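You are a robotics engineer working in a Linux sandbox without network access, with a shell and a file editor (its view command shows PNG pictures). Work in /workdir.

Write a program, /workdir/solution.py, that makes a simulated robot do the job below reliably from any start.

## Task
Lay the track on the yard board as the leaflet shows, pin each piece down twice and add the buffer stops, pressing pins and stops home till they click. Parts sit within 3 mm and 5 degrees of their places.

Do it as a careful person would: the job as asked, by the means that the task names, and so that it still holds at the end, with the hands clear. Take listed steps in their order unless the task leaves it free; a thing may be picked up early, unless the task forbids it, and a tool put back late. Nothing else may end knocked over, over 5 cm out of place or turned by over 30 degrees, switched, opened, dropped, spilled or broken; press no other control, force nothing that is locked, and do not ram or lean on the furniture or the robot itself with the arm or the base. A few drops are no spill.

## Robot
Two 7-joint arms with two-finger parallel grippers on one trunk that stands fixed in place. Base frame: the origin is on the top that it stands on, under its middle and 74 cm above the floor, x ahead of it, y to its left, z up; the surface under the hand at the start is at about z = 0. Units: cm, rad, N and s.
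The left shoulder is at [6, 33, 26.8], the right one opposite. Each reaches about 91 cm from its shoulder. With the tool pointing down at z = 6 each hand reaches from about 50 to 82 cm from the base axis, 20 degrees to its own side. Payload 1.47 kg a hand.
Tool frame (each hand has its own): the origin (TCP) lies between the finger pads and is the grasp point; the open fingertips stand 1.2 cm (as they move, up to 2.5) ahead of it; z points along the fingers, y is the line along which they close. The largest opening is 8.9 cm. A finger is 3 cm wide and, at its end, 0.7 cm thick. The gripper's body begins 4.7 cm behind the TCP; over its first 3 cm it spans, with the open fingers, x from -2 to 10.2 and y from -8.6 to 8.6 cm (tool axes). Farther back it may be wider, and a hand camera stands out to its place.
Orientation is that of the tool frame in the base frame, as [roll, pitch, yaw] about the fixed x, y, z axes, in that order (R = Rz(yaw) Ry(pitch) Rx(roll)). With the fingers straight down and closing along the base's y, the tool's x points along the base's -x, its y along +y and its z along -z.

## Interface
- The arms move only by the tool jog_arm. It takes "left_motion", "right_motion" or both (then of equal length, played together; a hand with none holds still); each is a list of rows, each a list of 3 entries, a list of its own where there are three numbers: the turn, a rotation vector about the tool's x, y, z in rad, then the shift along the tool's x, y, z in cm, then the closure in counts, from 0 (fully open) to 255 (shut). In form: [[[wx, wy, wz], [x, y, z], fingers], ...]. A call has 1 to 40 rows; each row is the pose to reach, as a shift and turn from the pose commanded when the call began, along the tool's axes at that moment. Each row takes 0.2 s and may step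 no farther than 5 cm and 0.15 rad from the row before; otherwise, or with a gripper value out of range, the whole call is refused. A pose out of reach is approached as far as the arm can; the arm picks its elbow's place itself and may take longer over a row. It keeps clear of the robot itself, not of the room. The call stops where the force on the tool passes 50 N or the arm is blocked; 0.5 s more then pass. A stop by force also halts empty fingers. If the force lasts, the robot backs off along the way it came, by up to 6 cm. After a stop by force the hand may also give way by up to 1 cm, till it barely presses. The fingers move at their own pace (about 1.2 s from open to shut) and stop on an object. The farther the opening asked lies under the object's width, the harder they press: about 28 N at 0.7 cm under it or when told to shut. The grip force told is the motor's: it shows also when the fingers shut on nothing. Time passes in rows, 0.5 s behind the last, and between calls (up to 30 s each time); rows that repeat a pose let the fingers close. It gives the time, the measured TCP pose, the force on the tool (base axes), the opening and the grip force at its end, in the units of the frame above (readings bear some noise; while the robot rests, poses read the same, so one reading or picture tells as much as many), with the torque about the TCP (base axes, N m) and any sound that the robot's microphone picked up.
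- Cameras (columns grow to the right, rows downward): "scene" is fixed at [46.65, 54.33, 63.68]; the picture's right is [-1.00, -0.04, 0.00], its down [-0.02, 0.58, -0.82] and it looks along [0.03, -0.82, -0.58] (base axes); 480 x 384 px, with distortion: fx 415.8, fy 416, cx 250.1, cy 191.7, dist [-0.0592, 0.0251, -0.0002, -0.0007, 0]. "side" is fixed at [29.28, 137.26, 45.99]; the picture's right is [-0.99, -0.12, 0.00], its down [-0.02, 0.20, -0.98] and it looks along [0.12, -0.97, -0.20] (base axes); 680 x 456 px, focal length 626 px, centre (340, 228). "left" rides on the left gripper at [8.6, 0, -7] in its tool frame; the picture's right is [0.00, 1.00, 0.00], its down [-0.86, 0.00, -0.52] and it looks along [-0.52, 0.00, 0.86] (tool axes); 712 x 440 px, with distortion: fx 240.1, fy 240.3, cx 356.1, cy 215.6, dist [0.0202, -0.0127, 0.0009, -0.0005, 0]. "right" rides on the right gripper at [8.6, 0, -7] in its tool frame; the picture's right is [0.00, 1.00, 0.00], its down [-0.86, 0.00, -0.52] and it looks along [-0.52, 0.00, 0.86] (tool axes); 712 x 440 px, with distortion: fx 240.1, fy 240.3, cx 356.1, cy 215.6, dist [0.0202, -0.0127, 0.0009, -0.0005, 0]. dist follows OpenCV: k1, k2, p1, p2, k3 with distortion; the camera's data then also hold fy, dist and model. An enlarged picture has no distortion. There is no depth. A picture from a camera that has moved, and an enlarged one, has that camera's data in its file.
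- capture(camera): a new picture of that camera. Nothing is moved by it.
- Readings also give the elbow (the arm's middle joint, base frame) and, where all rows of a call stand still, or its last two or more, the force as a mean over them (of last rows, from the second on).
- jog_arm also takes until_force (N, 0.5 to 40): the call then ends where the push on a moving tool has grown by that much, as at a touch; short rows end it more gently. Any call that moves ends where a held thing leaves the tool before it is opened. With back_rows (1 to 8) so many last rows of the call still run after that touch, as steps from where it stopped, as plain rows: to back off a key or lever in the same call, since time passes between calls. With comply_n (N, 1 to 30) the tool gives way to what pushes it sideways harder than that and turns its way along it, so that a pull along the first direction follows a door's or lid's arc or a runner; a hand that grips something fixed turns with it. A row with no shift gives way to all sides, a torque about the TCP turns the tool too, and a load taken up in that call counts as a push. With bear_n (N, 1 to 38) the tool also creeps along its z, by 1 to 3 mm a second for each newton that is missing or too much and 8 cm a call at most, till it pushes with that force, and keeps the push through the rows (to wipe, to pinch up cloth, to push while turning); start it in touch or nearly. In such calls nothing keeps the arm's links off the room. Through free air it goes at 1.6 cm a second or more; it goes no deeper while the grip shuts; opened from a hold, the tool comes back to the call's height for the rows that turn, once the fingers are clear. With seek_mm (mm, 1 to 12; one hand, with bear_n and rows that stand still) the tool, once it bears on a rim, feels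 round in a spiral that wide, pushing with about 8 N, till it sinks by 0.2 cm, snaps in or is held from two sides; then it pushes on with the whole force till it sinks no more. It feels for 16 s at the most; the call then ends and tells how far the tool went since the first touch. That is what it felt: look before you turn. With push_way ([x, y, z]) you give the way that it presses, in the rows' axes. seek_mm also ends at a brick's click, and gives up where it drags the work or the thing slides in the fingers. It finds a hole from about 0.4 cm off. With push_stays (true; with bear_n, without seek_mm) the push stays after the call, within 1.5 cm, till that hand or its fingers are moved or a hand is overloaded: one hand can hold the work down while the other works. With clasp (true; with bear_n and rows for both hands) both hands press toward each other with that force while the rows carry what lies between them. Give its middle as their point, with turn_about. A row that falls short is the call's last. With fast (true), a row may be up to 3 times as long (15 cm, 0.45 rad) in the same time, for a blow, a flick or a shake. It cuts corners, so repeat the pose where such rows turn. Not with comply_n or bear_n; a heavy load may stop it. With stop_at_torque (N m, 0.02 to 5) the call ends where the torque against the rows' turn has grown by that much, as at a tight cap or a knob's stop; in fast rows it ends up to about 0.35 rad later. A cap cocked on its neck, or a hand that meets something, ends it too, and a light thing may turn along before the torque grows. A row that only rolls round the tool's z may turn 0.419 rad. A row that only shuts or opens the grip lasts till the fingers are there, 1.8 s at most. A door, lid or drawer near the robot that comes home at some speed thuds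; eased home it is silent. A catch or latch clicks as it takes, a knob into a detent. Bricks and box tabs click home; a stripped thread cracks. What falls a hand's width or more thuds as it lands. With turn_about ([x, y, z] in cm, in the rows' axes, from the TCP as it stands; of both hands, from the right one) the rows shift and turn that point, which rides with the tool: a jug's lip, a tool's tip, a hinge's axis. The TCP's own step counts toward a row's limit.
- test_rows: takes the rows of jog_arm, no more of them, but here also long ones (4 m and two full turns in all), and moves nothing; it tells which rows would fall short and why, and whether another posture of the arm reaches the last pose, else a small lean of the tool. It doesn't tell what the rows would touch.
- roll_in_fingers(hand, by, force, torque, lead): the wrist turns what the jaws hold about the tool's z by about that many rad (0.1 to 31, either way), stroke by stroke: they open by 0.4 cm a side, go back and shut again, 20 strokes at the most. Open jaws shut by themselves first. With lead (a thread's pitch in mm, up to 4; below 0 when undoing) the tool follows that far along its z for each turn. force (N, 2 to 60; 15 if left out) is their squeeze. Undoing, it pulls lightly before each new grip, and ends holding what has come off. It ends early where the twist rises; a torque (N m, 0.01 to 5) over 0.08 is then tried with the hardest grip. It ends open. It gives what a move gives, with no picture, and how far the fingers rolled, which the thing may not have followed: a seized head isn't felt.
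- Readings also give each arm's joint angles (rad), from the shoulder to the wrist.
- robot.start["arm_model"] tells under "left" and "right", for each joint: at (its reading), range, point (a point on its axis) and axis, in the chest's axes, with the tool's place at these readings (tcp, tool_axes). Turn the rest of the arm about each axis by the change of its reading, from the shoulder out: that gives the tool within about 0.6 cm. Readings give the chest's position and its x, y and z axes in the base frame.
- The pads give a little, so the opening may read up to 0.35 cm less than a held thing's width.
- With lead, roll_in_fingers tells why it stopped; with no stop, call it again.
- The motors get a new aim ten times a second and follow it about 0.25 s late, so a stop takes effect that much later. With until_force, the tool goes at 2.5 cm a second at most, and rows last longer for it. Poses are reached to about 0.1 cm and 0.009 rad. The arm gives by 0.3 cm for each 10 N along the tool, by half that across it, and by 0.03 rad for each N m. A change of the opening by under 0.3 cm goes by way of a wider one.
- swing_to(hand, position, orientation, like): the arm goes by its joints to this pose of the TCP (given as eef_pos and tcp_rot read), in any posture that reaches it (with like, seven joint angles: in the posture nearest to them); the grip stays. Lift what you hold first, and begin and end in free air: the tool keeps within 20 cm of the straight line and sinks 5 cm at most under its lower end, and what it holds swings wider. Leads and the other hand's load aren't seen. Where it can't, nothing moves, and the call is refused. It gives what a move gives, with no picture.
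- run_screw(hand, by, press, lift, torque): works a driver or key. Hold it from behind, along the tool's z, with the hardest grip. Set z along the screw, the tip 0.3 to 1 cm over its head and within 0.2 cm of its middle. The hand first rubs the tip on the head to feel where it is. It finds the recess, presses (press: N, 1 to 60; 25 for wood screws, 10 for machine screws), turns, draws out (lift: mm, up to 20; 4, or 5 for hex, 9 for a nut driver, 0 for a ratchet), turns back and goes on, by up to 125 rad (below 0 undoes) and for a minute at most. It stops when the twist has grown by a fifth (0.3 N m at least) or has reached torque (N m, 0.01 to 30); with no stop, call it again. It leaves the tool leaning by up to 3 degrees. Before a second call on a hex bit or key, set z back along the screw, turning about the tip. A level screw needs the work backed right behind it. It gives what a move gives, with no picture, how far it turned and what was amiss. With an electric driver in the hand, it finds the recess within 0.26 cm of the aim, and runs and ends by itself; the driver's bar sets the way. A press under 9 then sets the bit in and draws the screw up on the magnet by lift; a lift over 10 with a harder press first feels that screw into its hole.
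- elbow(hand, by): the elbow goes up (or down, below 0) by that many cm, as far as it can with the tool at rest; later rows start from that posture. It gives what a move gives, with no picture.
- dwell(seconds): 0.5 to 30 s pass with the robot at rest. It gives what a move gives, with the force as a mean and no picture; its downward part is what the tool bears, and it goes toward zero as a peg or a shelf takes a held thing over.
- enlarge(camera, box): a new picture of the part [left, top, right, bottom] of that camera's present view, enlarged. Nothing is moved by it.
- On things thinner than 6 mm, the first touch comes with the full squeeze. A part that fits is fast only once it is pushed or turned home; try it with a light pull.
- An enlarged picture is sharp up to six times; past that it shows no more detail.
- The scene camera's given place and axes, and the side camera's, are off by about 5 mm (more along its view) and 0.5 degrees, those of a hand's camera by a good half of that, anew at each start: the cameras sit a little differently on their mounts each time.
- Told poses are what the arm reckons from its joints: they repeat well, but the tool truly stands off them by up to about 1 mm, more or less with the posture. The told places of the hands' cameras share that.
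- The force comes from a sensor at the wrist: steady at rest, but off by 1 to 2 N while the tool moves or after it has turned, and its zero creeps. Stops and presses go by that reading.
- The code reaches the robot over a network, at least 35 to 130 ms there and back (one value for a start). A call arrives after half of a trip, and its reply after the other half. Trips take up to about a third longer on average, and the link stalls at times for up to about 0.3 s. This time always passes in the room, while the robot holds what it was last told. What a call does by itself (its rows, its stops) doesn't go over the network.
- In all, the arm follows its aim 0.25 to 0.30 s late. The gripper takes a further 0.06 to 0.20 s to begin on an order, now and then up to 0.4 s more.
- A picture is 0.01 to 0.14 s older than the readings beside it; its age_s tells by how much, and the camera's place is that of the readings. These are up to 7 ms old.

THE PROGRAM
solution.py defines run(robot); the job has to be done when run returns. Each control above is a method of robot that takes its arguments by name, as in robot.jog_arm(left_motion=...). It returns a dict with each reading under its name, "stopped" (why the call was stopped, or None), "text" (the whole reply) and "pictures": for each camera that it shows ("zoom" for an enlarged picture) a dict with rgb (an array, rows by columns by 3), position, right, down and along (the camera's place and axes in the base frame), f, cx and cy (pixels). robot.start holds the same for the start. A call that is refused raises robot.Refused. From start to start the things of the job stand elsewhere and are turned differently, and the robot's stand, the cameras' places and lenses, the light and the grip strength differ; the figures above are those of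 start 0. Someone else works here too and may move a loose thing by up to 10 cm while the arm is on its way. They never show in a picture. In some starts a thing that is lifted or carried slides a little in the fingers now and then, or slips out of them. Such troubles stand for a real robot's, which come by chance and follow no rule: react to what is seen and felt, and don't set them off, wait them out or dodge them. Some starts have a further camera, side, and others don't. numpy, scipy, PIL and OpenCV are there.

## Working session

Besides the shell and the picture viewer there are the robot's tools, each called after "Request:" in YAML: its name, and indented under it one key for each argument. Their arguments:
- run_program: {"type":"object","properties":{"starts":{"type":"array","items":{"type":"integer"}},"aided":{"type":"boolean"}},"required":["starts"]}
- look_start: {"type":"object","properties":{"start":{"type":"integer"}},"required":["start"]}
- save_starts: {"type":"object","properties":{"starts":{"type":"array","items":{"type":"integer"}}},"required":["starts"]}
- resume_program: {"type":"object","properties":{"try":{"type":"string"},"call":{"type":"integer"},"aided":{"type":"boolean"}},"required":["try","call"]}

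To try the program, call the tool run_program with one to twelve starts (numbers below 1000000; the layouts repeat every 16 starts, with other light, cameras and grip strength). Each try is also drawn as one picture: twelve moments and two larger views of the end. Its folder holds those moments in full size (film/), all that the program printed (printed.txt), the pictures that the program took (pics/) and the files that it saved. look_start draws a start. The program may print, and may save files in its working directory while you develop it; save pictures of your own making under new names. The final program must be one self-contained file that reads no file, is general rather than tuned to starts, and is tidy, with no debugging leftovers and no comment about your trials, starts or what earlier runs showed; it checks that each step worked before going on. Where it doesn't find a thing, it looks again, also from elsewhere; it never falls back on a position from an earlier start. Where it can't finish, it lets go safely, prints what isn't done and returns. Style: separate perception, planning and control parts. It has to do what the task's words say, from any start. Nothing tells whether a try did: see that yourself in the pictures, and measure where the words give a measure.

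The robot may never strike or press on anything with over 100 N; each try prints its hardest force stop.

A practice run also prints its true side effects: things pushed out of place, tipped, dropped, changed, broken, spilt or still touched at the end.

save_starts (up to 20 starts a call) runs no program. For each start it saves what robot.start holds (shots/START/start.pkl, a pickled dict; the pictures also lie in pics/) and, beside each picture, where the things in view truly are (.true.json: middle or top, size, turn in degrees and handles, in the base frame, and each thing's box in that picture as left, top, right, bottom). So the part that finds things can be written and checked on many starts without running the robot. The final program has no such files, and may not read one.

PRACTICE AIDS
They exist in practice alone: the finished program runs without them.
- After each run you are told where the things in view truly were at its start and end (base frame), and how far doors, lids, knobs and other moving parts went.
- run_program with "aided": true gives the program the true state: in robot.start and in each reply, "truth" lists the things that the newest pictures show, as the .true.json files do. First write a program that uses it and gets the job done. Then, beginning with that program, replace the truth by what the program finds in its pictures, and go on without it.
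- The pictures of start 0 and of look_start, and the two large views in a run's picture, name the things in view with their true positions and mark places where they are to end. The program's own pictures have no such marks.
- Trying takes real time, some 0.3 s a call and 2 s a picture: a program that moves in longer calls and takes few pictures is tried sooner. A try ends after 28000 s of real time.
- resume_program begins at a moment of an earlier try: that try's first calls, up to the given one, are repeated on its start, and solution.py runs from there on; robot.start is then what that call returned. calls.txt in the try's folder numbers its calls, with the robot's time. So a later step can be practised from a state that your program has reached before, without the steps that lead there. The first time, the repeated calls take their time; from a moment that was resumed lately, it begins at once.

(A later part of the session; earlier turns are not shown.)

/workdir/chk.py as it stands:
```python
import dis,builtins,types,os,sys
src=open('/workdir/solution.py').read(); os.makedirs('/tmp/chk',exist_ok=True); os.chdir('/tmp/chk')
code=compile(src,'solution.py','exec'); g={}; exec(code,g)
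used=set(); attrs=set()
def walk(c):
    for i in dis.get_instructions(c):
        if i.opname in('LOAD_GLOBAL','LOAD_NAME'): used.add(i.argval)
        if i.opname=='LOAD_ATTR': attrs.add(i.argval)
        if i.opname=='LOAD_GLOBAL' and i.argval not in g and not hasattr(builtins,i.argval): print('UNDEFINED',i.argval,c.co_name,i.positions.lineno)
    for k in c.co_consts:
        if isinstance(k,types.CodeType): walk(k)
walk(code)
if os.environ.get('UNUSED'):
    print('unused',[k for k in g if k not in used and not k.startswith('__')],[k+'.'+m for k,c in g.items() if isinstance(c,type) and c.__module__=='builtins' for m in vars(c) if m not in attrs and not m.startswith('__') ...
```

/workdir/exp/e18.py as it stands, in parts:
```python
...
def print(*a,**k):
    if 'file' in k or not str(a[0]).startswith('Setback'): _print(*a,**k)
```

Request:
run_program:
  starts: [120,122,124]
  aided: true

```text
start 120: the program ran to its end; ended at 265 s after 130 calls; force stops 0; side effects: none; picture: runs/056_start120/film.png
truly, at the start (base frame, cm): yard board middle [43.9, -31.1, 1.6], turned 135.0 degrees; ballasted track point middle [48.2, -10.3, 1.8], turned 135.0 degrees; ballasted straight track middle [81.2, -37.9, 1.8], turned 135.0 degrees; ballasted straight track middle [67.5, -24.2, 1.8], turned 135.0 degrees; ballasted curved track middle [62.5, -29.1, 1.8], turned 135.0 degrees; ballasted straight track middle [76.2, -42.8, 1.8], turned 135.0 degrees; push pin middle [50.2, -2.3, 1.2], turned -101.0 degrees; push pin middle [57.5, -17.2, 0.6], turned -47.0 degrees; push pin middle [16.5, 2.0, 0.6], turned -45.0 degrees; push pin middle [18.3, -11.1, 0.6], turned -29.0 degrees; push pin middle [10.9, -2.0, 0.6], turned 174.0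 degrees; push pin middle [22.8, -1.0, 0.6], turned 24.0 degrees; push pin middle [43.7, 7.2, 0.6], turned 77.0 degrees; push pin middle [43.9, -13.7, 1.2], turned 166.0 degrees; push pin middle [37.7, 1.4, 1.2], turned 69.0 degrees; push pin middle [24.3, 11.7, 0.6], turned -22.0 degrees
truly, at the end (base frame, cm): yard board middle [43.8, -31.0, 1.6], turned 135.0 degrees; ballasted track point middle [48.2, -10.3, 1.8], turned 135.0 degrees; ballasted straight track middle [81.2, -37.9, 1.8], turned 135.0 degrees; ballasted straight track middle [67.5, -24.2, 1.8], turned 135.0 degrees; ballasted curved track middle [62.5, -29.1, 1.8], turned 135.0 degrees; ballasted straight track middle [76.2, -42.8, 1.8], turned 135.0 degrees; push pin middle [50.2, -2.3, 1.2], turned -101.0 degrees; push pin middle [57.5, -17.2, 0.6], turned -47.0 degrees; push pin middle [16.5, 2.0, 0.6], turned -45.0 degrees; push pin middle [18.3, -11.1, 0.6], turned -29.0 degrees; push pin middle [10.9, -2.0, 0.6], turned 174.0 degrees; push pin middle [22.8, -1.0, 0.6], turned 24.0 degrees; push pin middle [43.7, 7.2, 0.6], turned 77.0 degrees; push pin middle [43.9, -13.7, 1.2], turned 166.0 degrees; push pin middle [37.7, 1.4, 1.2], turned 69.0 degrees; push pin middle [24.3, 11.7, 0.6], turned -22.0 degrees
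Setback: something popped loose
pressed stop clicks 0 pops 0 left
Setback: something popped loose
pressed stop clicks 0 pops 0 left
pressed stop clicks 0 pops 0 right
Done.
130 calls 0 troubles

start 122: the program ran to its end; ended at 286 s after 164 calls; force stops 0; side effects: none; picture: runs/056_start122/film.png
truly, at the start (base frame, cm): yard board middle [36.8, -31.1, 1.6], turned 135.0 degrees; ballasted track point middle [41.2, -10.3, 1.8], turned 135.0 degrees; ballasted straight track middle [75.5, -37.3, 1.8], turned 135.0 degrees; ballasted straight track middle [61.9, -23.5, 1.8], turned 135.0 degrees; ballasted curved track middle [56.9, -28.4, 1.8], turned 135.0 degrees; ballasted straight track middle [70.5, -42.2, 1.8], turned 135.0 degrees; push pin middle [33.7, 10.6, 0.6], turned 46.0 degrees; push pin middle [16.1, -5.1, 0.6], turned -26.0 degrees; push pin middle [27.8, 11.4, 1.3], turned -161.0 degrees; push pin middle [13.0, -0.7, 0.6], turned 156.0 degrees; push pin middle [40.0, 2.2, 0.6], turned 114.0 degrees; push pin middle [53.0, -9.8, 0.6], turned 79.0 degrees; push pin middle [36.1, 9.8, 0.6], turned -119.0 degrees; push pin middle [49.0, -4.4, 0.6], turned 78.0 degrees; push pin middle [34.3, -13.0, 1.2], turned 129.0 degrees; push pin middle [17.6, 7.0, 1.2], turned 141.0 degrees
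truly, at the end (base frame, cm): yard board middle [36.8, -31.0, 1.6], turned 135.0 degrees; ballasted track point middle [41.2, -10.3, 1.8], turned 135.0 degrees; ballasted straight track middle [75.5, -37.3, 1.8], turned 135.0 degrees; ballasted straight track middle [61.9, -23.5, 1.8], turned 135.0 degrees; ballasted curved track middle [56.9, -28.4, 1.8], turned 135.0 degrees; ballasted straight track middle [70.5, -42.2, 1.8], turned 135.0 degrees; push pin middle [33.7, 10.6, 0.6], turned 46.0 degrees; push pin middle [16.1, -5.1, 0.6], turned -26.0 degrees; push pin middle [27.8, 11.4, 1.3], turned -161.0 degrees; push pin middle [13.0, -0.7, 0.6], turned 156.0 degrees; push pin middle [40.0, 2.1, 0.6], turned 110.0 degrees; push pin middle [53.0, -9.8, 0.6], turned 79.0 degrees; push pin middle [36.1, 9.8, 0.6], turned -119.0 degrees; push pin middle [49.0, -4.4, 0.6], turned 78.0 degrees; push pin middle [34.3, -13.0, 1.2], turned 129.0 degrees; push pin middle [17.6, 7.0, 1.2], turned 141.0 degrees
Setback: something popped loose
pressed stop clicks 0 pops 0 left
Setback: the stop does not find its hole
Setback: something popped loose
pressed stop clicks 0 pops 0 left
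pressed stop clicks 0 pops 0 left
Done.
164 calls 1 troubles

start 124: the program ran to its end; ended at 196 s after 103 calls; force stops 0; side effects: none; picture: runs/056_start124/film.png
truly, at the start (base frame, cm): yard board middle [47.4, -41.7, 1.6], turned 135.0 degrees; ballasted track point middle [51.8, -20.9, 1.8], turned 135.0 degrees; ballasted straight track middle [85.4, -48.5, 1.8], turned 131.0 degrees; ballasted straight track middle [72.7, -33.8, 1.8], turned 131.0 degrees; ballasted curved track middle [67.4, -38.4, 1.8], turned 131.0 degrees; ballasted straight track middle [80.2, -53.1, 1.8], turned 131.0 degrees; push pin middle [47.6, -2.1, 0.6], turned 67.0 degrees; push pin middle [45.7, 0.1, 0.6], turned -64.0 degrees; push pin middle [49.5, -28.1, 1.2], turned 53.0 degrees; push pin middle [30.2, -4.3, 2.5], turned 18.0 degrees; push pin middle [21.1, -4.6, 0.6], turned -48.0 degrees; push pin middle [24.7, 6.1, 0.6], turned -10.0 degrees; push pin middle [48.3, -24.7, 1.2], turned -31.0 degrees; push pin middle [36.6, -13.9, 2.5], turned -117.0 degrees; push pin middle [39.1, -0.5, 1.5], turned 135.0 degrees; push pin middle [39.9, -3.4, 1.2], turned -11.0 degrees
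truly, at the end (base frame, cm): yard board middle [47.4, -41.6, 1.6], turned 135.0 degrees; ballasted track point middle [51.8, -20.9, 1.8], turned 135.0 degrees; ballasted straight track middle [85.4, -48.5, 1.8], turned 131.0 degrees; ballasted straight track middle [72.7, -33.8, 1.8], turned 131.0 degrees; ballasted curved track middle [67.4, -38.4, 1.8], turned 131.0 degrees; ballasted straight track middle [80.2, -53.1, 1.8], turned 131.0 degrees; push pin middle [47.6, -2.1, 0.6], turned 67.0 degrees; push pin middle [45.7, 0.1, 0.6], turned -64.0 degrees; push pin middle [49.5, -28.1, 1.2], turned 53.0 degrees; push pin middle [30.2, -4.3, 2.5], turned 18.0 degrees; push pin middle [21.1, -4.6, 0.6], turned -48.0 degrees; push pin middle [24.7, 6.1, 0.6], turned -10.0 degrees; push pin middle [48.3, -24.7, 1.2], turned -31.0 degrees; push pin middle [36.6, -13.9, 2.5], turned -117.0 degrees; push pin middle [39.1, -0.5, 1.5], turned 135.0 degrees; push pin middle [39.9, -3.4, 1.2], turned -11.0 degrees
Setback: something popped loose
pressed stop clicks 0 pops 0 left
Setback: something popped loose
pressed stop clicks 0 pops 0 left
pressed stop clicks 0 pops 0 left
Done.
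103 calls 0 troubles
```

```bash
cd /workdir && ./lg 056_122 62 112 | cut -c1-210; ./cshow 056_122 60 140 280
```

```text
# 62 jog l t122 [25.79  3.11  8.97] F [0.  0.1 0.1] w 0.0   
# 63 swi l t125 [26.22  3.26  8.64] F [ 0.1 -0.2  0. ] w 0.0   
# 64 jog l t129 [26.26  3.23  6.26] F [ 0.  -0.1  0.4] w 0.0 uf stopped in row 17 (left hand): the force on the tool changed by as much as was asked; the commanded pose now lies on the row's line, as far along 
# 65 jog l t131 [26.3   3.19  6.26] F [-0.1  0.9  1.3] w 0.0 uf stopped in row 8 (left hand): the force on the tool changed by as much as was asked; the commanded pose now lies on the row's line, as far along a
# 66 jog l t132 [26.26  3.25  8.61] F [ 0.   0.  -0.1] w 0.0   
STEP 16 call 66
> attempt  stop(27.09,-12.23,3.50|-135,0)
> measure_place  stop(27.09,-12.23,3.50|-135,0)
# 67 swi l t135 [ 45.79 -47.73  19.98] F [-0.3  0.2  0.3] w 0.0   
# 68 swi r t137 [34.36 -1.1  13.46] F [-0.3  2.   0. ] w 3.04   
# 69 pic r
# 70 jog r t140 [ 30.19 -11.11  13.45] F [-0.5  2.4  0. ] w 3.04   
# 71 pic r
PAIR 69 71 x [20.64, -10.19, 2.1] 6 cpu5.9 doubts tray 
= find_in_both   [26.21 -3.45  2.1 ] -> [26.22 -3.51  2.2 ]
> find  
> inspect  stop(30.42,-20.87,2.60|-143,0) left
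> observe  [ 30.4 -20.9   2.6] r5 left stop(30.42,-20.87,2.60|-143,0)
# 72 swi r t149 [-23.32  -0.89  19.99] F [-0.4  2.1 -0.4] w 3.04   
# 73 swi l t151 [ 22.87 -16.69  13.4 ] F [0.1 0.3 0.2] w 0.0   
# 74 pic l
# 75 jog l t152 [ 32.65 -12.77  13.37] F [-0.1  0.2  0.4] w 0.0   
# 76 pic l
PAIR 74 76 x [29.93, 5.14, 2.6] 5 cpu0.6 stop(30.38,-20.77,2.60|-143,0) doubts tray 
> pick  Way(5.6 stop(30.38,-20.77,2.60|-143,0) right [('fit', 4.6, 3.6)])
# 77 swi l t155 [ 45.77 -47.73  20.02] F [-0.3  0.2  0.6] w 0.0   
# 78 swi r t161 [ 29.38 -21.51   8.92] F [ 0.   0.4 -0.2] w 3.04   
# 79 jog r t162 [ 29.33 -21.5    6.53] F [-0.3  0.1  0.1] w 4.64 uf  
# 80 pic r
# 81 jog r t165 [ 29.36 -21.5    4.89] F [ 0.3 -0.1 -0.3] w 4.64 uf  
# 82 jog r t166 [ 29.36 -21.5    4.91] F [0.3 0.  0.5] w 3.2   
# 83 jog r t168 [ 29.36 -21.5   10.54] F [0.1 0.3 0. ] w 3.2   
# 84 swi r t171 [ 28.4  -12.56  10.58] F [ 0.2  1.8 -0.4] w 3.2   
# 85 swi r t175 [27.42 -3.49 10.53] F [-0.2  2.  -0.6] w 3.2   
# 86 pic r
# 87 jog r t177 [27.44 -3.52  7.13] F [ 0.2 -0.1  0.1] w 3.2 uf  
> push_in  right  0.25
# 88 jog r t178 [27.43 -3.54  6.67] F [ 0.2 -0.1  0.2] w 3.2   
# 89 jog r t179 [27.42 -3.32  6.42] F [-0.3 -0.3  0.5] w 3.2 uf stopped in row 4 (right hand): the force on the tool changed by as much as was asked; the commanded pose now lies on the row's line, as far along 
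# 90 jog r t181 [27.46 -3.31  6.4 ] F [-0.2 -0.3  0.4] w 3.2 uf stopped in row 4 (right hand): the force on the tool changed by as much as was asked; the commanded pose now lies on the row's line, as far along 
# 91 jog r t181 [27.43 -3.3   6.81] F [0.  0.  0.1] w 3.2   
# 92 jog r t182 [27.24 -3.54  6.71] F [ 0.2  0.2 -0.3] w 3.2   
# 93 jog r t184 [27.14 -3.33  6.4 ] F [-0.3 -0.2  0.4] w 3.2 uf stopped in row 3 (right hand): the force on the tool changed by as much as was asked; the commanded pose now lies on the row's line, as far along 
# 94 jog r t185 [27.14 -3.37  6.38] F [ 0.  -0.1  0.5] w 3.2 uf stopped in row 5 (right hand): the force on the tool changed by as much as was asked; the commanded pose now lies on the row's line, as far along 
# 95 jog r t186 [27.13 -3.32  6.78] F [ 0.1 -0.1 -0.2] w 3.2   
# 96 jog r t186 [27.7  -3.52  6.7 ] F [ 0.2  0.  -0.2] w 3.2   
# 97 jog r t188 [27.66 -3.32  6.36] F [-0.3  0.1  1.1] w 3.2 uf stopped in row 4 (right hand): the force on the tool changed by as much as was asked; the commanded pose now lies on the row's line, as far along 
# 98 jog r t189 [27.73 -3.27  6.36] F [-0.2 -0.7  1.5] w 3.2 uf stopped in row 5 (right hand): the force on the tool changed by as much as was asked; the commanded pose now lies on the row's line, as far along 
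# 99 jog r t190 [27.69 -3.26  6.72] F [ 0.1 -0.1 -0.2] w 3.2   
# 100 jog r t191 [27.26 -3.76  6.7 ] F [ 0.  -0.3 -0.6] w 3.2   
# 101 jog r t192 [27.26 -3.55  6.35] F [-0.3 -0.1  1.3] w 3.2 uf stopped in row 4 (right hand): the force on the tool changed by as much as was asked; the commanded pose now lies on the row's line, as far along
# 102 jog r t194 [27.27 -3.51  6.34] F [-0.1 -0.6  1.2] w 3.2 uf stopped in row 5 (right hand): the force on the tool changed by as much as was asked; the commanded pose now lies on the row's line, as far along
# 103 jog r t195 [27.2  -3.55  6.69] F [0.1 0.  0. ] w 3.2   
# 104 jog r t195 [27.55 -3.32  6.65] F [ 0.  -0.2 -0.2] w 3.2   
# 105 jog r t197 [27.52 -3.14  6.35] F [0.1 0.3 0.5] w 3.2 uf stopped in row 4 (right hand): the force on the tool changed by as much as was asked; the commanded pose now lies on the row's line, as far along as
# 106 jog r t198 [27.56 -3.11  6.34] F [ 0.  -0.6  1.8] w 3.2 uf stopped in row 5 (right hand): the force on the tool changed by as much as was asked; the commanded pose now lies on the row's line, as far along
# 107 jog r t199 [27.46 -3.16  6.71] F [-0.1 -0.5 -0.1] w 3.2   
# 108 jog r t200 [27.52 -3.84  6.68] F [-0.2 -0.2  0.3] w 3.2   
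# 109 jog r t201 [27.5  -3.52  6.33] F [0.  0.1 0.7] w 3.2 uf stopped in row 4 (right hand): the force on the tool changed by as much as was asked; the commanded pose now lies on the row's line, as far along as
# 110 jog r t202 [27.52 -3.5   6.31] F [-1.  -0.1  1.2] w 3.2 uf stopped in row 4 (right hand): the force on the tool changed by as much as was asked; the commanded pose now lies on the row's line, as far along
# 111 jog r t203 [27.44 -3.58  6.68] F [-0.4  0.2  0. ] w 3.2   
# 112 jog r t204 [27.27 -3.37  6.65] F [-0.1  0.1  0. ] w 3.2   
```

View /workdir/v/a.png

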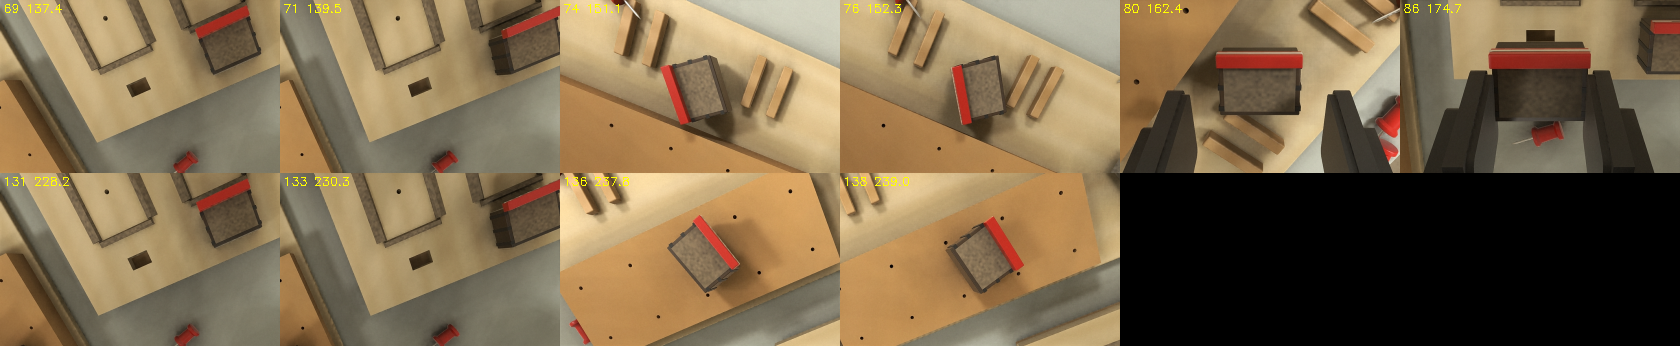

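```bash
cd /workdir && cat src/*.py > solution.py && UNUSED=1 python3 - < chk.py; awk 'length>120' solution.py; python3 -c "import solution; print('ok')"; diff solution_055.py solution.py; cp solution.py solution_057.py; md5sum solution.py
```

```text
unused ['run'] []
ok
1039c1039
<     """The level pose near the guess at which these holes show in the views, or None; and how often one showed."""
---
>     """The level pose near the guess at which these holes show in the views, or None; and each hole that showed."""
1048c1048
<             return frame, len(pairs)
---
>             return frame, holes
1050c1050
<     return None, 0
---
>     return None, holes[:0]
1073,1074c1073,1075
<     tray, count = max(fits, key=lambda fit: fit[1])
<     return tray if count > 12 and all(in_sight(view, apply(tray, CORK_HOLES), 6).all() for view in views) else None
---
>     tray, holes = max(fits, key=lambda fit: len(fit[1]))
>     both_ends_show = all(np.sum(holes[:, 0] == end) >= 2 for end in CORK_HOLES[[0, -1], 0])
>     return tray if len(holes) > 12 and both_ends_show else None
2693,2694c2694,2695
<     def hand_for(self, chains):
<         """The right hand, unless the left one follows one of these chains of poses far more easily."""
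---
>     def hand_for(self, chains, lead):
>         """The right hand, unless the left one follows one of these chains of poses more easily by that lead."""
2696c2697
<         return self.left if left + 4 < right else self.right
---
>         return self.left if left + lead < right else self.right
2760c2761
<         hand = self.hand_for(pinning_chains(held, apply(goal.frame, HEAD_HALF * EZ)))
---
>         hand = self.hand_for(pinning_chains(held, apply(goal.frame, HEAD_HALF * EZ)), lead=4)
2818c2819
<         hand = self.hand_for(chains)
---
>         hand = self.hand_for(chains, lead=1)
7f4d3cf157828a153b25e3e64332edae  solution.py
```

Request:
run_program:
  starts: [129,130,131,132,133,134,135,136,137,138,139,143]

```text
start 129: the program ran to its end; ended at 1488 s after 918 calls; force stops 0; side effects: none; picture: runs/057_start129/film.png
truly, at the start (base frame, cm): yard board middle [36.8, -31.1, 1.6], turned 135.0 degrees; ballasted track point middle [41.2, -10.3, 1.8], turned 135.0 degrees; ballasted straight track middle [74.7, -36.7, 1.8], turned 132.0 degrees; ballasted straight track middle [61.6, -22.4, 1.8], turned 132.0 degrees; ballasted curved track middle [56.4, -27.1, 1.8], turned 132.0 degrees; ballasted straight track middle [69.5, -41.4, 1.8], turned 132.0 degrees; push pin middle [37.8, -14.7, 1.2], turned 155.0 degrees; push pin middle [19.9, 14.6, 0.6], turned 79.0 degrees; push pin middle [49.1, -6.3, 0.6], turned -122.0 degrees; push pin middle [16.0, 11.5, 0.6], turned 109.0 degrees; push pin middle [44.8, -2.2, 0.6], turned -121.0 degrees; push pin middle [24.5, 14.4, 1.2], turned -38.0 degrees; push pin middle [19.4, 18.9, 0.6], turned 164.0 degrees; push pin middle [42.0, 1.7, 1.6], turned 152.0 degrees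; push pin middle [10.1, 0.7, 0.6], turned -156.0 degrees; push pin middle [44.1, 0.9, 0.6], turned 167.0 degrees
truly, at the end (base frame, cm): yard board middle [36.4, -31.3, 1.6], turned 136.0 degrees; ballasted track point middle [50.3, -42.3, 2.6], turned 136.0 degrees; ballasted straight track middle [22.9, -22.8, 2.6], turned -44.0 degrees; ballasted straight track middle [39.6, -29.7, 2.6], turned 136.0 degrees; ballasted curved track middle [35.9, -33.6, 2.6], turned 147.0 degrees; ballasted straight track middle [27.6, -18.0, 2.6], turned 136.0 degrees; push pin middle [55.8, -45.4, 3.1], turned 77.0 degrees; push pin middle [35.3, -25.5, 3.1], turned 100.0 degrees; push pin middle [18.6, -18.6, 3.1], turned -104.0 degrees; push pin middle [43.8, -33.8, 3.1], turned 47.0 degrees; push pin middle [30.8, -30.3, 3.1], turned -17.0 degrees; push pin middle [47.3, -37.2, 3.1], turned -75.0 degrees; push pin middle [31.8, -22.1, 3.1], turned 46.0 degrees; push pin middle [40.9, -36.9, 3.1], turned 163.0 degrees; push pin middle [23.3, -13.9, 3.1], turned 39.0 degrees; push pin middle [27.1, -26.9, 3.1], turned 15.0 degrees
Setback: the left hand lost the pin
Setback: the right hand lost the curve
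Setback: the right hand missed the curve
Setback: the fingers do not get down round the curve
Setback: the left hand lost the pin
Setback: the right arm finds no clear way
Setback: the right arm finds no clear way
Done.

start 130: the program ran to its end; ended at 1199 s after 721 calls; force stops 0; side effects: none; picture: runs/057_start130/film.png
truly, at the start (base frame, cm): yard board middle [47.4, -41.7, 1.6], turned 135.0 degrees; ballasted track point middle [51.8, -20.9, 1.8], turned 135.0 degrees; ballasted straight track middle [84.7, -49.0, 1.8], turned 137.0 degrees; ballasted straight track middle [70.7, -35.6, 1.8], turned 137.0 degrees; ballasted curved track middle [65.8, -40.7, 1.8], turned 137.0 degrees; ballasted straight track middle [79.9, -54.0, 1.8], turned 137.0 degrees; push pin middle [32.9, 8.7, 0.6], turned -14.0 degrees; push pin middle [15.0, -5.8, 0.6], turned -120.0 degrees; push pin middle [54.5, -10.7, 0.6], turned -3.0 degrees; push pin middle [20.0, -19.9, 0.6], turned -101.0 degrees; push pin middle [25.8, -12.8, 0.6], turned -117.0 degrees; push pin middle [28.1, -9.7, 0.6], turned -167.0 degrees; push pin middle [59.4, -20.3, 1.2], turned 56.0 degrees; push pin middle [61.5, -27.3, 0.6], turned -117.0 degrees; push pin middle [28.5, 6.0, 0.6], turned -114.0 degrees; push pin middle [21.6, -9.4, 0.6], turned -65.0 degrees
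truly, at the end (base frame, cm): yard board middle [47.3, -41.7, 1.6], turned 135.0 degrees; ballasted track point middle [61.0, -52.8, 2.6], turned 135.0 degrees; ballasted straight track middle [33.9, -32.9, 2.6], turned -45.0 degrees; ballasted straight track middle [50.5, -40.0, 2.6], turned 135.0 degrees; ballasted curved track middle [46.7, -43.9, 2.6], turned 146.0 degrees; ballasted straight track middle [38.6, -28.2, 2.6], turned -45.0 degrees; push pin middle [58.1, -47.7, 3.1], turned 15.0 degrees; push pin middle [34.4, -24.0, 3.1], turned 48.0 degrees; push pin middle [41.6, -40.6, 3.1], turned 48.0 degrees; push pin middle [42.8, -32.4, 3.1], turned -2.0 degrees; push pin middle [66.5, -56.0, 3.1], turned 43.0 degrees; push pin middle [46.3, -35.9, 3.1], turned 76.0 degrees; push pin middle [38.0, -37.1, 3.1], turned -17.0 degrees; push pin middle [29.7, -28.8, 3.1], turned -18.0 degrees; push pin middle [54.6, -44.2, 3.1], turned 106.0 degrees; push pin middle [51.7, -47.3, 3.1], turned 76.0 degrees
Setback: the point has slid in the fingers
Setback: the right hand lost the point
Done.

start 131: the program ran to its end; ended at 1264 s after 804 calls; force stops 0; side effects: none; picture: runs/057_start131/film.png
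truly, at the start (base frame, cm): yard board middle [43.9, -31.1, 1.6], turned 135.0 degrees; ballasted track point middle [48.2, -10.3, 1.8], turned 135.0 degrees; ballasted straight track middle [82.6, -37.2, 1.8], turned 139.0 degrees; ballasted straight track middle [67.9, -24.6, 1.8], turned 139.0 degrees; ballasted curved track middle [63.3, -29.9, 1.8], turned 139.0 degrees; ballasted straight track middle [78.0, -42.5, 1.8], turned 139.0 degrees; push pin middle [19.6, 1.0, 0.6], turned -175.0 degrees; push pin middle [31.6, 7.5, 1.2], turned 44.0 degrees; push pin middle [42.0, 10.2, 0.6], turned 150.0 degrees; push pin middle [16.8, 9.7, 0.6], turned 156.0 degrees; push pin middle [60.0, -6.6, 0.6], turned 113.0 degrees; push pin middle [30.8, 12.0, 1.2], turned 118.0 degrees; push pin middle [16.2, -8.5, 0.6], turned -136.0 degrees; push pin middle [19.6, 12.2, 0.6], turned 3.0 degrees; push pin middle [37.7, 2.8, 1.2], turned -172.0 degrees; timber buffer stop middle [50.7, -22.4, 1.4], turned -37.0 degrees
truly, at the end (base frame, cm): yard board middle [43.3, -31.4, 1.6], turned 136.0 degrees; ballasted track point middle [57.3, -42.3, 2.6], turned 136.0 degrees; ballasted straight track middle [29.8, -22.9, 2.6], turned -44.0 degrees; ballasted straight track middle [46.5, -29.8, 2.6], turned 136.0 degrees; ballasted curved track middle [42.8, -33.7, 2.6], turned 147.0 degrees; ballasted straight track middle [34.4, -18.1, 2.6], turned 136.0 degrees; push pin middle [54.3, -37.2, 3.1], turned 71.0 degrees; push pin middle [25.5, -18.8, 3.1], turned 21.0 degrees; push pin middle [47.9, -36.9, 3.1], turned 109.0 degrees; push pin middle [62.8, -45.4, 3.1], turned -165.0 degrees; push pin middle [30.1, -14.0, 3.1], turned -98.0 degrees; push pin middle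 [50.7, -33.8, 3.1], turned -157.0 degrees; push pin middle [34.0, -27.0, 3.2], turned 15.0 degrees; push pin middle [42.2, -25.6, 3.1], turned -165.0 degrees; push pin middle [38.6, -22.2, 3.1], turned 47.0 degrees; push pin middle [37.6, -30.4, 3.1], turned 152.0 degrees
Setback: the pin does not sit well in the fingers
Setback: the pin has been moved
Setback: the needle does not find the ring
Done.

start 132: the program ran to its end; ended at 1352 s after 798 calls; force stops 0; side effects: none; picture: runs/057_start132/film.png
truly, at the start (base frame, cm): yard board middle [43.9, -31.1, 1.6], turned 135.0 degrees; ballasted track point middle [48.2, -10.3, 1.8], turned 135.0 degrees; ballasted straight track middle [81.4, -36.9, 1.8], turned 137.0 degrees; ballasted straight track middle [67.4, -23.5, 1.8], turned 137.0 degrees; ballasted curved track middle [62.5, -28.6, 1.8], turned 137.0 degrees; ballasted straight track middle [76.6, -41.9, 1.8], turned 137.0 degrees; push pin middle [56.5, -11.0, 1.3], turned 87.0 degrees; push pin middle [59.8, -7.8, 0.6], turned -53.0 degrees; push pin middle [10.7, 0.6, 0.6], turned -37.0 degrees; push pin middle [35.3, 16.1, 0.6], turned 115.0 degrees; push pin middle [17.0, 12.4, 0.6], turned 33.0 degrees; push pin middle [48.9, -2.3, 1.2], turned 31.0 degrees; push pin middle [61.7, -11.2, 0.6], turned -31.0 degrees; push pin middle [45.4, 4.7, 1.6], turned 171.0 degrees; push pin middle [26.3, 10.0, 0.6], turned -145.0 degrees; push pin middle [37.2, 13.3, 0.6], turned 9.0 degrees
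truly, at the end (base frame, cm): yard board middle [43.6, -31.1, 1.6], turned 135.0 degrees; ballasted track point middle [57.4, -42.2, 2.6], turned 135.0 degrees; ballasted straight track middle [30.2, -22.4, 2.6], turned -45.0 degrees; ballasted straight track middle [46.8, -29.4, 2.6], turned 136.0 degrees; ballasted curved track middle [43.0, -33.3, 2.6], turned 147.0 degrees; ballasted straight track middle [34.8, -17.6, 2.6], turned 135.0 degrees; push pin middle [34.4, -26.5, 3.1], turned 17.0 degrees; push pin middle [62.9, -45.4, 3.1], turned 72.0 degrees; push pin middle [30.7, -13.5, 3.1], turned 44.0 degrees; push pin middle [26.0, -18.2, 3.1], turned 14.0 degrees; push pin middle [42.6, -25.3, 3.1], turned 13.0 degrees; push pin middle [51.0, -33.6, 3.1], turned 103.0 degrees; push pin middle [54.5, -37.0, 3.1], turned 106.0 degrees; push pin middle [39.1, -21.8, 3.1], turned -43.0 degrees; push pin middle [48.1, -36.7, 3.1], turned 20.0 degrees; push pin middle [38.0, -30.0, 3.1], turned -7.0 degrees
Setback: something popped loose
Setback: the stop has slid in the fingers
Done.

start 133: the program ran to its end; ended at 1208 s after 738 calls; force stops 0; side effects: none; picture: runs/057_start133/film.png
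truly, at the start (base frame, cm): yard board middle [47.4, -41.7, 1.6], turned 135.0 degrees; ballasted track point middle [51.8, -20.9, 1.8], turned 135.0 degrees; ballasted straight track middle [85.3, -47.9, 1.8], turned 132.0 degrees; ballasted straight track middle [72.3, -33.5, 1.8], turned 132.0 degrees; ballasted curved track middle [67.1, -38.2, 1.8], turned 132.0 degrees; ballasted straight track middle [80.1, -52.6, 1.8], turned 132.0 degrees; push pin middle [44.5, -25.5, 0.6], turned 59.0 degrees; push pin middle [32.7, 3.7, 0.6], turned -16.0 degrees; push pin middle [42.8, 1.7, 0.6], turned 16.0 degrees; push pin middle [50.8, -27.8, 1.2], turned -161.0 degrees; push pin middle [27.5, -13.6, 0.6], turned 144.0 degrees; push pin middle [52.9, -7.2, 0.6], turned -120.0 degrees; push pin middle [36.9, -3.3, 1.2], turned 45.0 degrees; push pin middle [41.1, -20.0, 0.7], turned -46.0 degrees; push pin middle [37.1, -13.4, 2.5], turned 153.0 degrees; push pin middle [20.3, -9.5, 0.6], turned 104.0 degrees
truly, at the end (base frame, cm): yard board middle [47.3, -41.7, 1.6], turned 135.0 degrees; ballasted track point middle [61.0, -52.8, 2.6], turned 135.0 degrees; ballasted straight track middle [33.8, -32.9, 2.6], turned -45.0 degrees; ballasted straight track middle [50.5, -40.0, 2.6], turned 135.0 degrees; ballasted curved track middle [46.7, -43.9, 2.6], turned 147.0 degrees; ballasted straight track middle [38.6, -28.2, 2.6], turned -45.0 degrees; push pin middle [38.0, -37.1, 3.1], turned -163.0 degrees; push pin middle [42.8, -32.4, 3.1], turned 12.0 degrees; push pin middle [46.3, -35.9, 3.1], turned 75.0 degrees; push pin middle [51.7, -47.3, 3.1], turned 85.0 degrees; push pin middle [58.1, -47.7, 3.1], turned 76.0 degrees; push pin middle [66.5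, -56.0, 3.1], turned 85.0 degrees; push pin middle [34.4, -24.0, 3.1], turned 5.0 degrees; push pin middle [41.6, -40.6, 3.1], turned 58.0 degrees; push pin middle [29.7, -28.7, 3.1], turned 159.0 degrees; push pin middle [54.6, -44.2, 3.1], turned 46.0 degrees
Setback: the right hand missed the pin
Setback: the pin is not where it was
Done.

start 134: the program ran to its end; ended at 1013 s after 651 calls; force stops 0; side effects: none; picture: runs/057_start134/film.png
truly, at the start (base frame, cm): yard board middle [43.9, -31.1, 1.6], turned 135.0 degrees; ballasted track point middle [48.2, -10.3, 1.8], turned 135.0 degrees; ballasted straight track middle [80.5, -37.7, 1.8], turned 133.0 degrees; ballasted straight track middle [67.1, -23.7, 1.8], turned 133.0 degrees; ballasted curved track middle [62.1, -28.5, 1.8], turned 133.0 degrees; ballasted straight track middle [75.4, -42.6, 1.8], turned 133.0 degrees; push pin middle [54.8, -1.5, 0.6], turned -144.0 degrees; push pin middle [27.9, -1.7, 0.6], turned -154.0 degrees; push pin middle [39.6, 0.8, 1.2], turned 71.0 degrees; push pin middle [17.6, 7.4, 0.6], turned 24.0 degrees; push pin middle [22.1, -4.6, 0.6], turned 178.0 degrees; push pin middle [35.9, 8.4, 1.7], turned -107.0 degrees; push pin middle [33.1, 6.5, 1.2], turned 41.0 degrees; push pin middle [55.9, -8.0, 1.2], turned -23.0 degrees; push pin middle [44.2, 9.1, 0.6], turned -123.0 degrees; push pin middle [27.8, 15.3, 0.6], turned 118.0 degrees
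truly, at the end (base frame, cm): yard board middle [43.5, -31.3, 1.6], turned 136.0 degrees; ballasted track point middle [57.4, -42.2, 2.6], turned 136.0 degrees; ballasted straight track middle [29.9, -22.7, 2.6], turned -44.0 degrees; ballasted straight track middle [46.7, -29.6, 2.6], turned 136.0 degrees; ballasted curved track middle [42.9, -33.5, 2.6], turned 147.0 degrees; ballasted straight track middle [34.6, -17.9, 2.6], turned 136.0 degrees; push pin middle [50.9, -33.7, 3.1], turned 76.0 degrees; push pin middle [48.0, -36.8, 3.1], turned 74.0 degrees; push pin middle [34.2, -26.8, 3.1], turned -16.0 degrees; push pin middle [30.4, -13.8, 3.1], turned 3.0 degrees; push pin middle [42.4, -25.5, 3.1], turned 15.0 degrees; push pin middle [38.9, -22.1, 3.1], turned 16.0 degrees; push pin middle [25.7, -18.6, 3.1], turned -25.0 degrees; push pin middle [62.9, -45.4, 3.1], turned 77.0 degrees; push pin middle [54.4, -37.2, 3.1], turned 73.0 degrees; push pin middle [37.9, -30.2, 3.1], turned 17.0 degrees
Done.

start 135: the program ran to its end; ended at 1231 s after 752 calls; force stops 0; side effects: none; picture: runs/057_start135/film.png
truly, at the start (base frame, cm): yard board middle [47.4, -41.7, 1.6], turned 135.0 degrees; ballasted track point middle [51.8, -20.9, 1.8], turned 135.0 degrees; ballasted straight track middle [84.5, -49.1, 1.8], turned 131.0 degrees; ballasted straight track middle [71.9, -34.4, 1.8], turned 131.0 degrees; ballasted curved track middle [66.6, -38.9, 1.8], turned 131.0 degrees; ballasted straight track middle [79.2, -53.7, 1.8], turned 131.0 degrees; push pin middle [35.5, -15.4, 0.6], turned 30.0 degrees; push pin middle [60.6, -19.8, 1.2], turned -53.0 degrees; push pin middle [31.9, -13.2, 0.6], turned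 -135.0 degrees; push pin middle [47.4, -23.9, 1.2], turned 91.0 degrees; push pin middle [16.2, 0.1, 0.6], turned -127.0 degrees; push pin middle [18.9, -15.1, 0.6], turned 64.0 degrees; push pin middle [26.9, -3.5, 0.6], turned -122.0 degrees; push pin middle [48.5, -6.6, 0.6], turned 142.0 degrees; push pin middle [26.5, -14.9, 0.6], turned -20.0 degrees; push pin middle [14.2, -10.6, 0.6], turned -86.0 degrees
truly, at the end (base frame, cm): yard board middle [47.3, -41.7, 1.6], turned 135.0 degrees; ballasted track point middle [61.0, -52.8, 2.6], turned 135.0 degrees; ballasted straight track middle [33.9, -33.0, 2.6], turned -44.0 degrees; ballasted straight track middle [50.4, -40.1, 2.6], turned 135.0 degrees; ballasted curved track middle [46.7, -44.0, 2.6], turned 146.0 degrees; ballasted straight track middle [38.6, -28.2, 2.6], turned -45.0 degrees; push pin middle [38.1, -37.1, 3.1], turned -15.0 degrees; push pin middle [41.6, -40.6, 3.1], turned 18.0 degrees; push pin middle [34.4, -24.1, 3.1], turned 102.0 degrees; push pin middle [46.3, -35.9, 3.1], turned 75.0 degrees; push pin middle [66.5, -56.0, 3.1], turned 78.0 degrees; push pin middle [54.7, -44.2, 3.1], turned 108.0 degrees; push pin middle [29.7, -28.8, 3.1], turned 13.0 degrees; push pin middle [51.7, -47.3, 3.1], turned -12.0 degrees; push pin middle [42.8, -32.4, 3.1], turned 13.0 degrees; push pin middle [58.2, -47.7, 3.1], turned 78.0 degrees
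Done.

start 136: the program ran to its end; ended at 1221 s after 728 calls; force stops 0; side effects: none; picture: runs/057_start136/film.png
truly, at the start (base frame, cm): yard board middle [43.9, -31.1, 1.6], turned 135.0 degrees; ballasted track point middle [48.2, -10.3, 1.8], turned 135.0 degrees; ballasted straight track middle [81.2, -37.9, 1.8], turned 135.0 degrees; ballasted straight track middle [67.5, -24.2, 1.8], turned 135.0 degrees; ballasted curved track middle [62.5, -29.1, 1.8], turned 135.0 degrees; ballasted straight track middle [76.2, -42.8, 1.8], turned 135.0 degrees; push pin middle [50.2, -2.3, 1.2], turned -101.0 degrees; push pin middle [57.5, -17.2, 0.6], turned -47.0 degrees; push pin middle [16.5, 2.0, 0.6], turned -45.0 degrees; push pin middle [18.3, -11.1, 0.6], turned -29.0 degrees; push pin middle [10.9, -2.0, 0.6], turned 174.0 degrees; push pin middle [22.8, -1.0, 0.6], turned 24.0 degrees; push pin middle [43.7, 7.2, 0.6], turned 77.0 degrees; push pin middle [43.9, -13.7, 1.2], turned 166.0 degrees; push pin middle [37.7, 1.4, 1.2], turned 69.0 degrees; push pin middle [24.3, 11.7, 0.6], turned -22.0 degrees
truly, at the end (base frame, cm): yard board middle [43.7, -31.1, 1.6], turned 135.0 degrees; ballasted track point middle [57.5, -42.2, 2.6], turned 135.0 degrees; ballasted straight track middle [30.2, -22.4, 2.6], turned -44.0 degrees; ballasted straight track middle [46.9, -29.5, 2.6], turned 135.0 degrees; ballasted curved track middle [43.1, -33.3, 2.6], turned 147.0 degrees; ballasted straight track middle [34.9, -17.7, 2.6], turned 135.0 degrees; push pin middle [62.9, -45.4, 3.1], turned 105.0 degrees; push pin middle [26.0, -18.3, 3.1], turned -18.0 degrees; push pin middle [30.7, -13.5, 3.1], turned 45.0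 degrees; push pin middle [48.1, -36.7, 3.1], turned 67.0 degrees; push pin middle [39.1, -21.8, 3.1], turned 15.0 degrees; push pin middle [42.6, -25.3, 3.1], turned 14.0 degrees; push pin middle [38.0, -30.0, 3.1], turned 25.0 degrees; push pin middle [54.5, -37.1, 3.1], turned 106.0 degrees; push pin middle [34.4, -26.6, 3.1], turned -19.0 degrees; push pin middle [51.0, -33.6, 3.1], turned 103.0 degrees
Setback: something popped loose
Done.

start 137: the program ran to its end; ended at 1260 s after 737 calls; force stops 0; side effects: none; picture: runs/057_start137/film.png
truly, at the start (base frame, cm): yard board middle [47.4, -41.7, 1.6], turned 135.0 degrees; ballasted track point middle [51.8, -20.9, 1.8], turned 135.0 degrees; ballasted straight track middle [86.0, -47.5, 1.8], turned 140.0 degrees; ballasted straight track middle [71.2, -35.0, 1.8], turned 140.0 degrees; ballasted curved track middle [66.7, -40.3, 1.8], turned 140.0 degrees; ballasted straight track middle [81.5, -52.9, 1.8], turned 140.0 degrees; push pin middle [44.9, -0.6, 0.6], turned 0.0 degrees; push pin middle [62.6, -20.5, 0.6], turned 54.0 degrees; push pin middle [49.5, -10.0, 1.2], turned 47.0 degrees; push pin middle [53.0, -30.5, 1.2], turned -153.0 degrees; push pin middle [13.1, -0.3, 0.6], turned 133.0 degrees; push pin middle [37.0, -0.4, 1.7], turned 66.0 degrees; push pin middle [43.6, -11.3, 1.2], turned 63.0 degrees; push pin middle [23.1, 5.0, 0.6], turned 47.0 degrees; push pin middle [27.7, -15.9, 0.6], turned 75.0 degrees; push pin middle [26.1, -14.0, 0.6], turned -129.0 degrees
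truly, at the end (base frame, cm): yard board middle [47.3, -41.7, 1.6], turned 135.0 degrees; ballasted track point middle [61.0, -52.8, 2.6], turned 135.0 degrees; ballasted straight track middle [33.8, -33.0, 2.6], turned -45.0 degrees; ballasted straight track middle [50.4, -40.1, 2.6], turned 135.0 degrees; ballasted curved track middle [46.6, -44.0, 2.6], turned 147.0 degrees; ballasted straight track middle [38.6, -28.3, 2.6], turned -45.0 degrees; push pin middle [34.4, -24.1, 3.1], turned 14.0 degrees; push pin middle [38.0, -37.1, 3.1], turned -18.0 degrees; push pin middle [54.6, -44.2, 3.1], turned 47.0 degrees; push pin middle [41.6, -40.6, 3.1], turned 63.0 degrees; push pin middle [51.7, -47.3, 3.1], turned 84.0 degrees; push pin middle [42.8, -32.4, 3.1], turned 14.0 degrees; push pin middle [29.6, -28.8, 3.1], turned -31.0 degrees; push pin middle [46.2, -35.9, 3.1], turned 76.0 degrees; push pin middle [58.1, -47.7, 3.1], turned 164.0 degrees; push pin middle [66.5, -56.0, 3.1], turned -99.0 degrees
Setback: the left hand lost the pin
Setback: the left hand lost the stop
Done.

start 138: the program ran to its end; ended at 1302 s after 779 calls; force stops 0; side effects: none; picture: runs/057_start138/film.png
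truly, at the start (base frame, cm): yard board middle [36.8, -31.1, 1.6], turned 135.0 degrees; ballasted track point middle [41.2, -10.3, 1.8], turned 135.0 degrees; ballasted straight track middle [75.5, -37.3, 1.8], turned 135.0 degrees; ballasted straight track middle [61.9, -23.5, 1.8], turned 135.0 degrees; ballasted curved track middle [56.9, -28.4, 1.8], turned 135.0 degrees; ballasted straight track middle [70.5, -42.2, 1.8], turned 135.0 degrees; push pin middle [33.7, 10.6, 0.6], turned 46.0 degrees; push pin middle [16.1, -5.1, 0.6], turned -26.0 degrees; push pin middle [27.8, 11.4, 1.3], turned -161.0 degrees; push pin middle [13.0, -0.7, 0.6], turned 156.0 degrees; push pin middle [40.0, 2.2, 0.6], turned 114.0 degrees; push pin middle [53.0, -9.8, 0.6], turned 79.0 degrees; push pin middle [36.1, 9.8, 0.6], turned -119.0 degrees; push pin middle [49.0, -4.4, 0.6], turned 78.0 degrees; push pin middle [34.3, -13.0, 1.2], turned 129.0 degrees; push pin middle [17.6, 7.0, 1.2], turned 141.0 degrees
truly, at the end (base frame, cm): yard board middle [36.5, -31.1, 1.6], turned 135.0 degrees; ballasted track point middle [50.2, -42.2, 2.6], turned 135.0 degrees; ballasted straight track middle [23.0, -22.4, 2.6], turned -45.0 degrees; ballasted straight track middle [39.6, -29.4, 2.6], turned 135.0 degrees; ballasted curved track middle [35.8, -33.4, 2.6], turned 146.0 degrees; ballasted straight track middle [27.8, -17.7, 2.6], turned 136.0 degrees; push pin middle [47.3, -37.1, 3.1], turned -71.0 degrees; push pin middle [23.5, -13.5, 3.1], turned 76.0 degrees; push pin middle [27.2, -26.5, 3.1], turned -20.0 degrees; push pin middle [35.4, -25.3, 3.1], turned 4.0 degrees; push pin middle [40.9, -36.7, 3.1], turned -72.0 degrees; push pin middle [30.8, -30.0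, 3.1], turned 24.0 degrees; push pin middle [55.7, -45.4, 3.1], turned 77.0 degrees; push pin middle [43.8, -33.6, 3.1], turned 55.0 degrees; push pin middle [18.8, -18.2, 3.1], turned 16.0 degrees; push pin middle [31.9, -21.8, 3.1], turned 47.0 degrees
Setback: the pin has been moved
Done.

start 139: the program did not end by itself; ended at 14839 s after 5660 calls; force stops 0; side effects: yard pin10 on the floor; picture: runs/057_start139/film.png
truly, at the start (base frame, cm): yard board middle [47.4, -41.7, 1.6], turned 135.0 degrees; ballasted track point middle [51.8, -20.9, 1.8], turned 135.0 degrees; ballasted straight track middle [85.3, -48.8, 1.8], turned 132.0 degrees; ballasted straight track middle [72.4, -34.3, 1.8], turned 132.0 degrees; ballasted curved track middle [67.2, -38.9, 1.8], turned 132.0 degrees; ballasted straight track middle [80.1, -53.4, 1.8], turned 132.0 degrees; push pin middle [54.4, -15.6, 1.2], turned 147.0 degrees; push pin middle [52.3, -7.8, 0.6], turned -52.0 degrees; push pin middle [53.2, -29.8, 1.2], turned 45.0 degrees; push pin middle [42.1, -3.2, 1.2], turned -155.0 degrees; push pin middle [27.8, -11.0, 0.6], turned -32.0 degrees; push pin middle [45.7, -0.5, 0.6], turned 158.0 degrees; push pin middle [35.6, -4.4, 2.4], turned -159.0 degrees; push pin middle [18.5, -14.4, 0.6], turned -22.0 degrees; push pin middle [54.5, -10.3, 0.6], turned 132.0 degrees; push pin middle [43.1, 4.2, 0.6], turned -92.0 degrees
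truly, at the end (base frame, cm): yard board middle [47.2, -41.8, 1.6], turned 135.0 degrees; ballasted track point middle [61.0, -52.9, 2.6], turned 135.0 degrees; ballasted straight track middle [33.7, -33.1, 2.6], turned -45.0 degrees; ballasted straight track middle [50.4, -40.1, 2.6], turned 135.0 degrees; ballasted curved track middle [46.7, -44.0, 2.6], turned 146.0 degrees; ballasted straight track middle [38.5, -28.3, 2.6], turned -45.0 degrees; push pin middle [58.1, -47.7, 3.1], turned 46.0 degrees; push pin middle [66.5, -56.0, 3.1], turned 42.0 degrees; push pin middle [42.7, -32.5, 3.1], turned 15.0 degrees; push pin middle [34.3, -24.2, 3.1], turned 44.0 degrees; push pin middle [46.2, -35.9, 3.1], turned 106.0 degrees; push pin middle [41.6, -40.7, 3.1], turned 19.0 degrees; push pin middle [38.0, -37.2, 3.1], turned 24.0 degrees; push pin middle [54.6, -44.3, 3.1], turned 48.0 degrees; push pin middle [51.7, -47.3, 3.1], turned 47.0 degrees; push pin middle [45.7, 9.5, -73.4], turned -34.0 degrees
Setback: the left hand lost the pin
Setback: the left hand missed the pin
Setback: no loose pin is to be seen
Setback: no loose pin is to be seen
Setback: no loose pin is to be seen
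Setback: no loose pin is to be seen
Setback: no loose pin is to be seen
Setback: no loose pin is to be seen
Setback: no loose pin is to be seen
Setback: no loose pin is to be seen
Setback: no loose pin is to be seen
Setback: no loose pin is to be seen
Setback: no loose pin is to be seen
Setback: no loose pin is to be seen
Setback: no loose pin is to be seen
Setback: no loose pin is to be seen
Setback: no loose pin is to be seen
Setback: no loose pin is to be seen
Setback: no loose pin is to be seen
Setback: the pin is not where it was
Setback: no loose pin is to be seen
Setback: no loose pin is to be seen
Setback: no loose pin is to be seen
Setback: no loose pin is to be seen
Setback: no loose pin is to be seen

start 143: the program ran to its end; ended at 1333 s after 826 calls; force stops 0; side effects: none; picture: runs/057_start143/film.png
truly, at the start (base frame, cm): yard board middle [47.0, -41.6, 1.6], turned -43.0 degrees; ballasted track point middle [48.3, -17.4, 1.8], turned 135.0 degrees; ballasted straight track middle [82.4, -45.3, 1.8], turned 134.0 degrees; ballasted straight track middle [68.9, -31.3, 1.8], turned 134.0 degrees; ballasted curved track middle [63.9, -36.1, 1.8], turned 134.0 degrees; ballasted straight track middle [77.3, -50.1, 1.8], turned 134.0 degrees; push pin middle [24.9, -11.0, 0.6], turned 34.0 degrees; push pin middle [28.9, 12.6, 0.6], turned 64.0 degrees; push pin middle [32.0, 4.4, 1.2], turned -60.0 degrees; push pin middle [24.0, 9.6, 0.6], turned -60.0 degrees; push pin middle [16.4, -6.0, 0.6], turned 19.0 degrees; push pin middle [18.8, 0.9, 0.6], turned 33.0 degrees; push pin middle [53.2, -30.9, 0.6], turned -155.0 degrees; push pin middle [28.2, -14.2, 0.6], turned 76.0 degrees; push pin middle [37.9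, 4.5, 0.6], turned 58.0 degrees; push pin middle [18.0, -14.3, 0.6], turned -85.0 degrees
truly, at the end (base frame, cm): yard board middle [46.8, -41.6, 1.6], turned -43.0 degrees; ballasted track point middle [32.6, -31.0, 2.6], turned -43.0 degrees; ballasted straight track middle [60.5, -49.8, 2.6], turned 137.0 degrees; ballasted straight track middle [43.7, -43.4, 2.6], turned 137.0 degrees; ballasted curved track middle [47.3, -39.3, 2.6], turned -31.0 degrees; ballasted straight track middle [56.0, -54.7, 2.6], turned 137.0 degrees; push pin middle [35.7, -36.1, 3.1], turned 30.0 degrees; push pin middle [51.7, -50.8, 3.1], turned 44.0 degrees; push pin middle [52.5, -42.5, 3.1], turned 78.0 degrees; push pin middle [27.0, -28.0, 3.1], turned -15.0 degrees; push pin middle [42.2, -36.2, 3.1], turned 69.0 degrees; push pin middle [60.4, -58.8, 3.1], turned 76.0 degrees; push pin middle [48.0, -47.4, 3.1], turned 44.0 degrees; push pin middle [39.4, -39.4, 3.1], turned -18.0 degrees; push pin middle [56.2, -45.9, 3.1], turned 44.0 degrees; push pin middle [64.9, -53.9, 3.1], turned -165.0 degrees
Setback: the right hand lost the straight
Setback: the pin does not sit well in the fingers
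Setback: the left hand lost the pin
Setback: the stop has slid in the fingers
Done.
```

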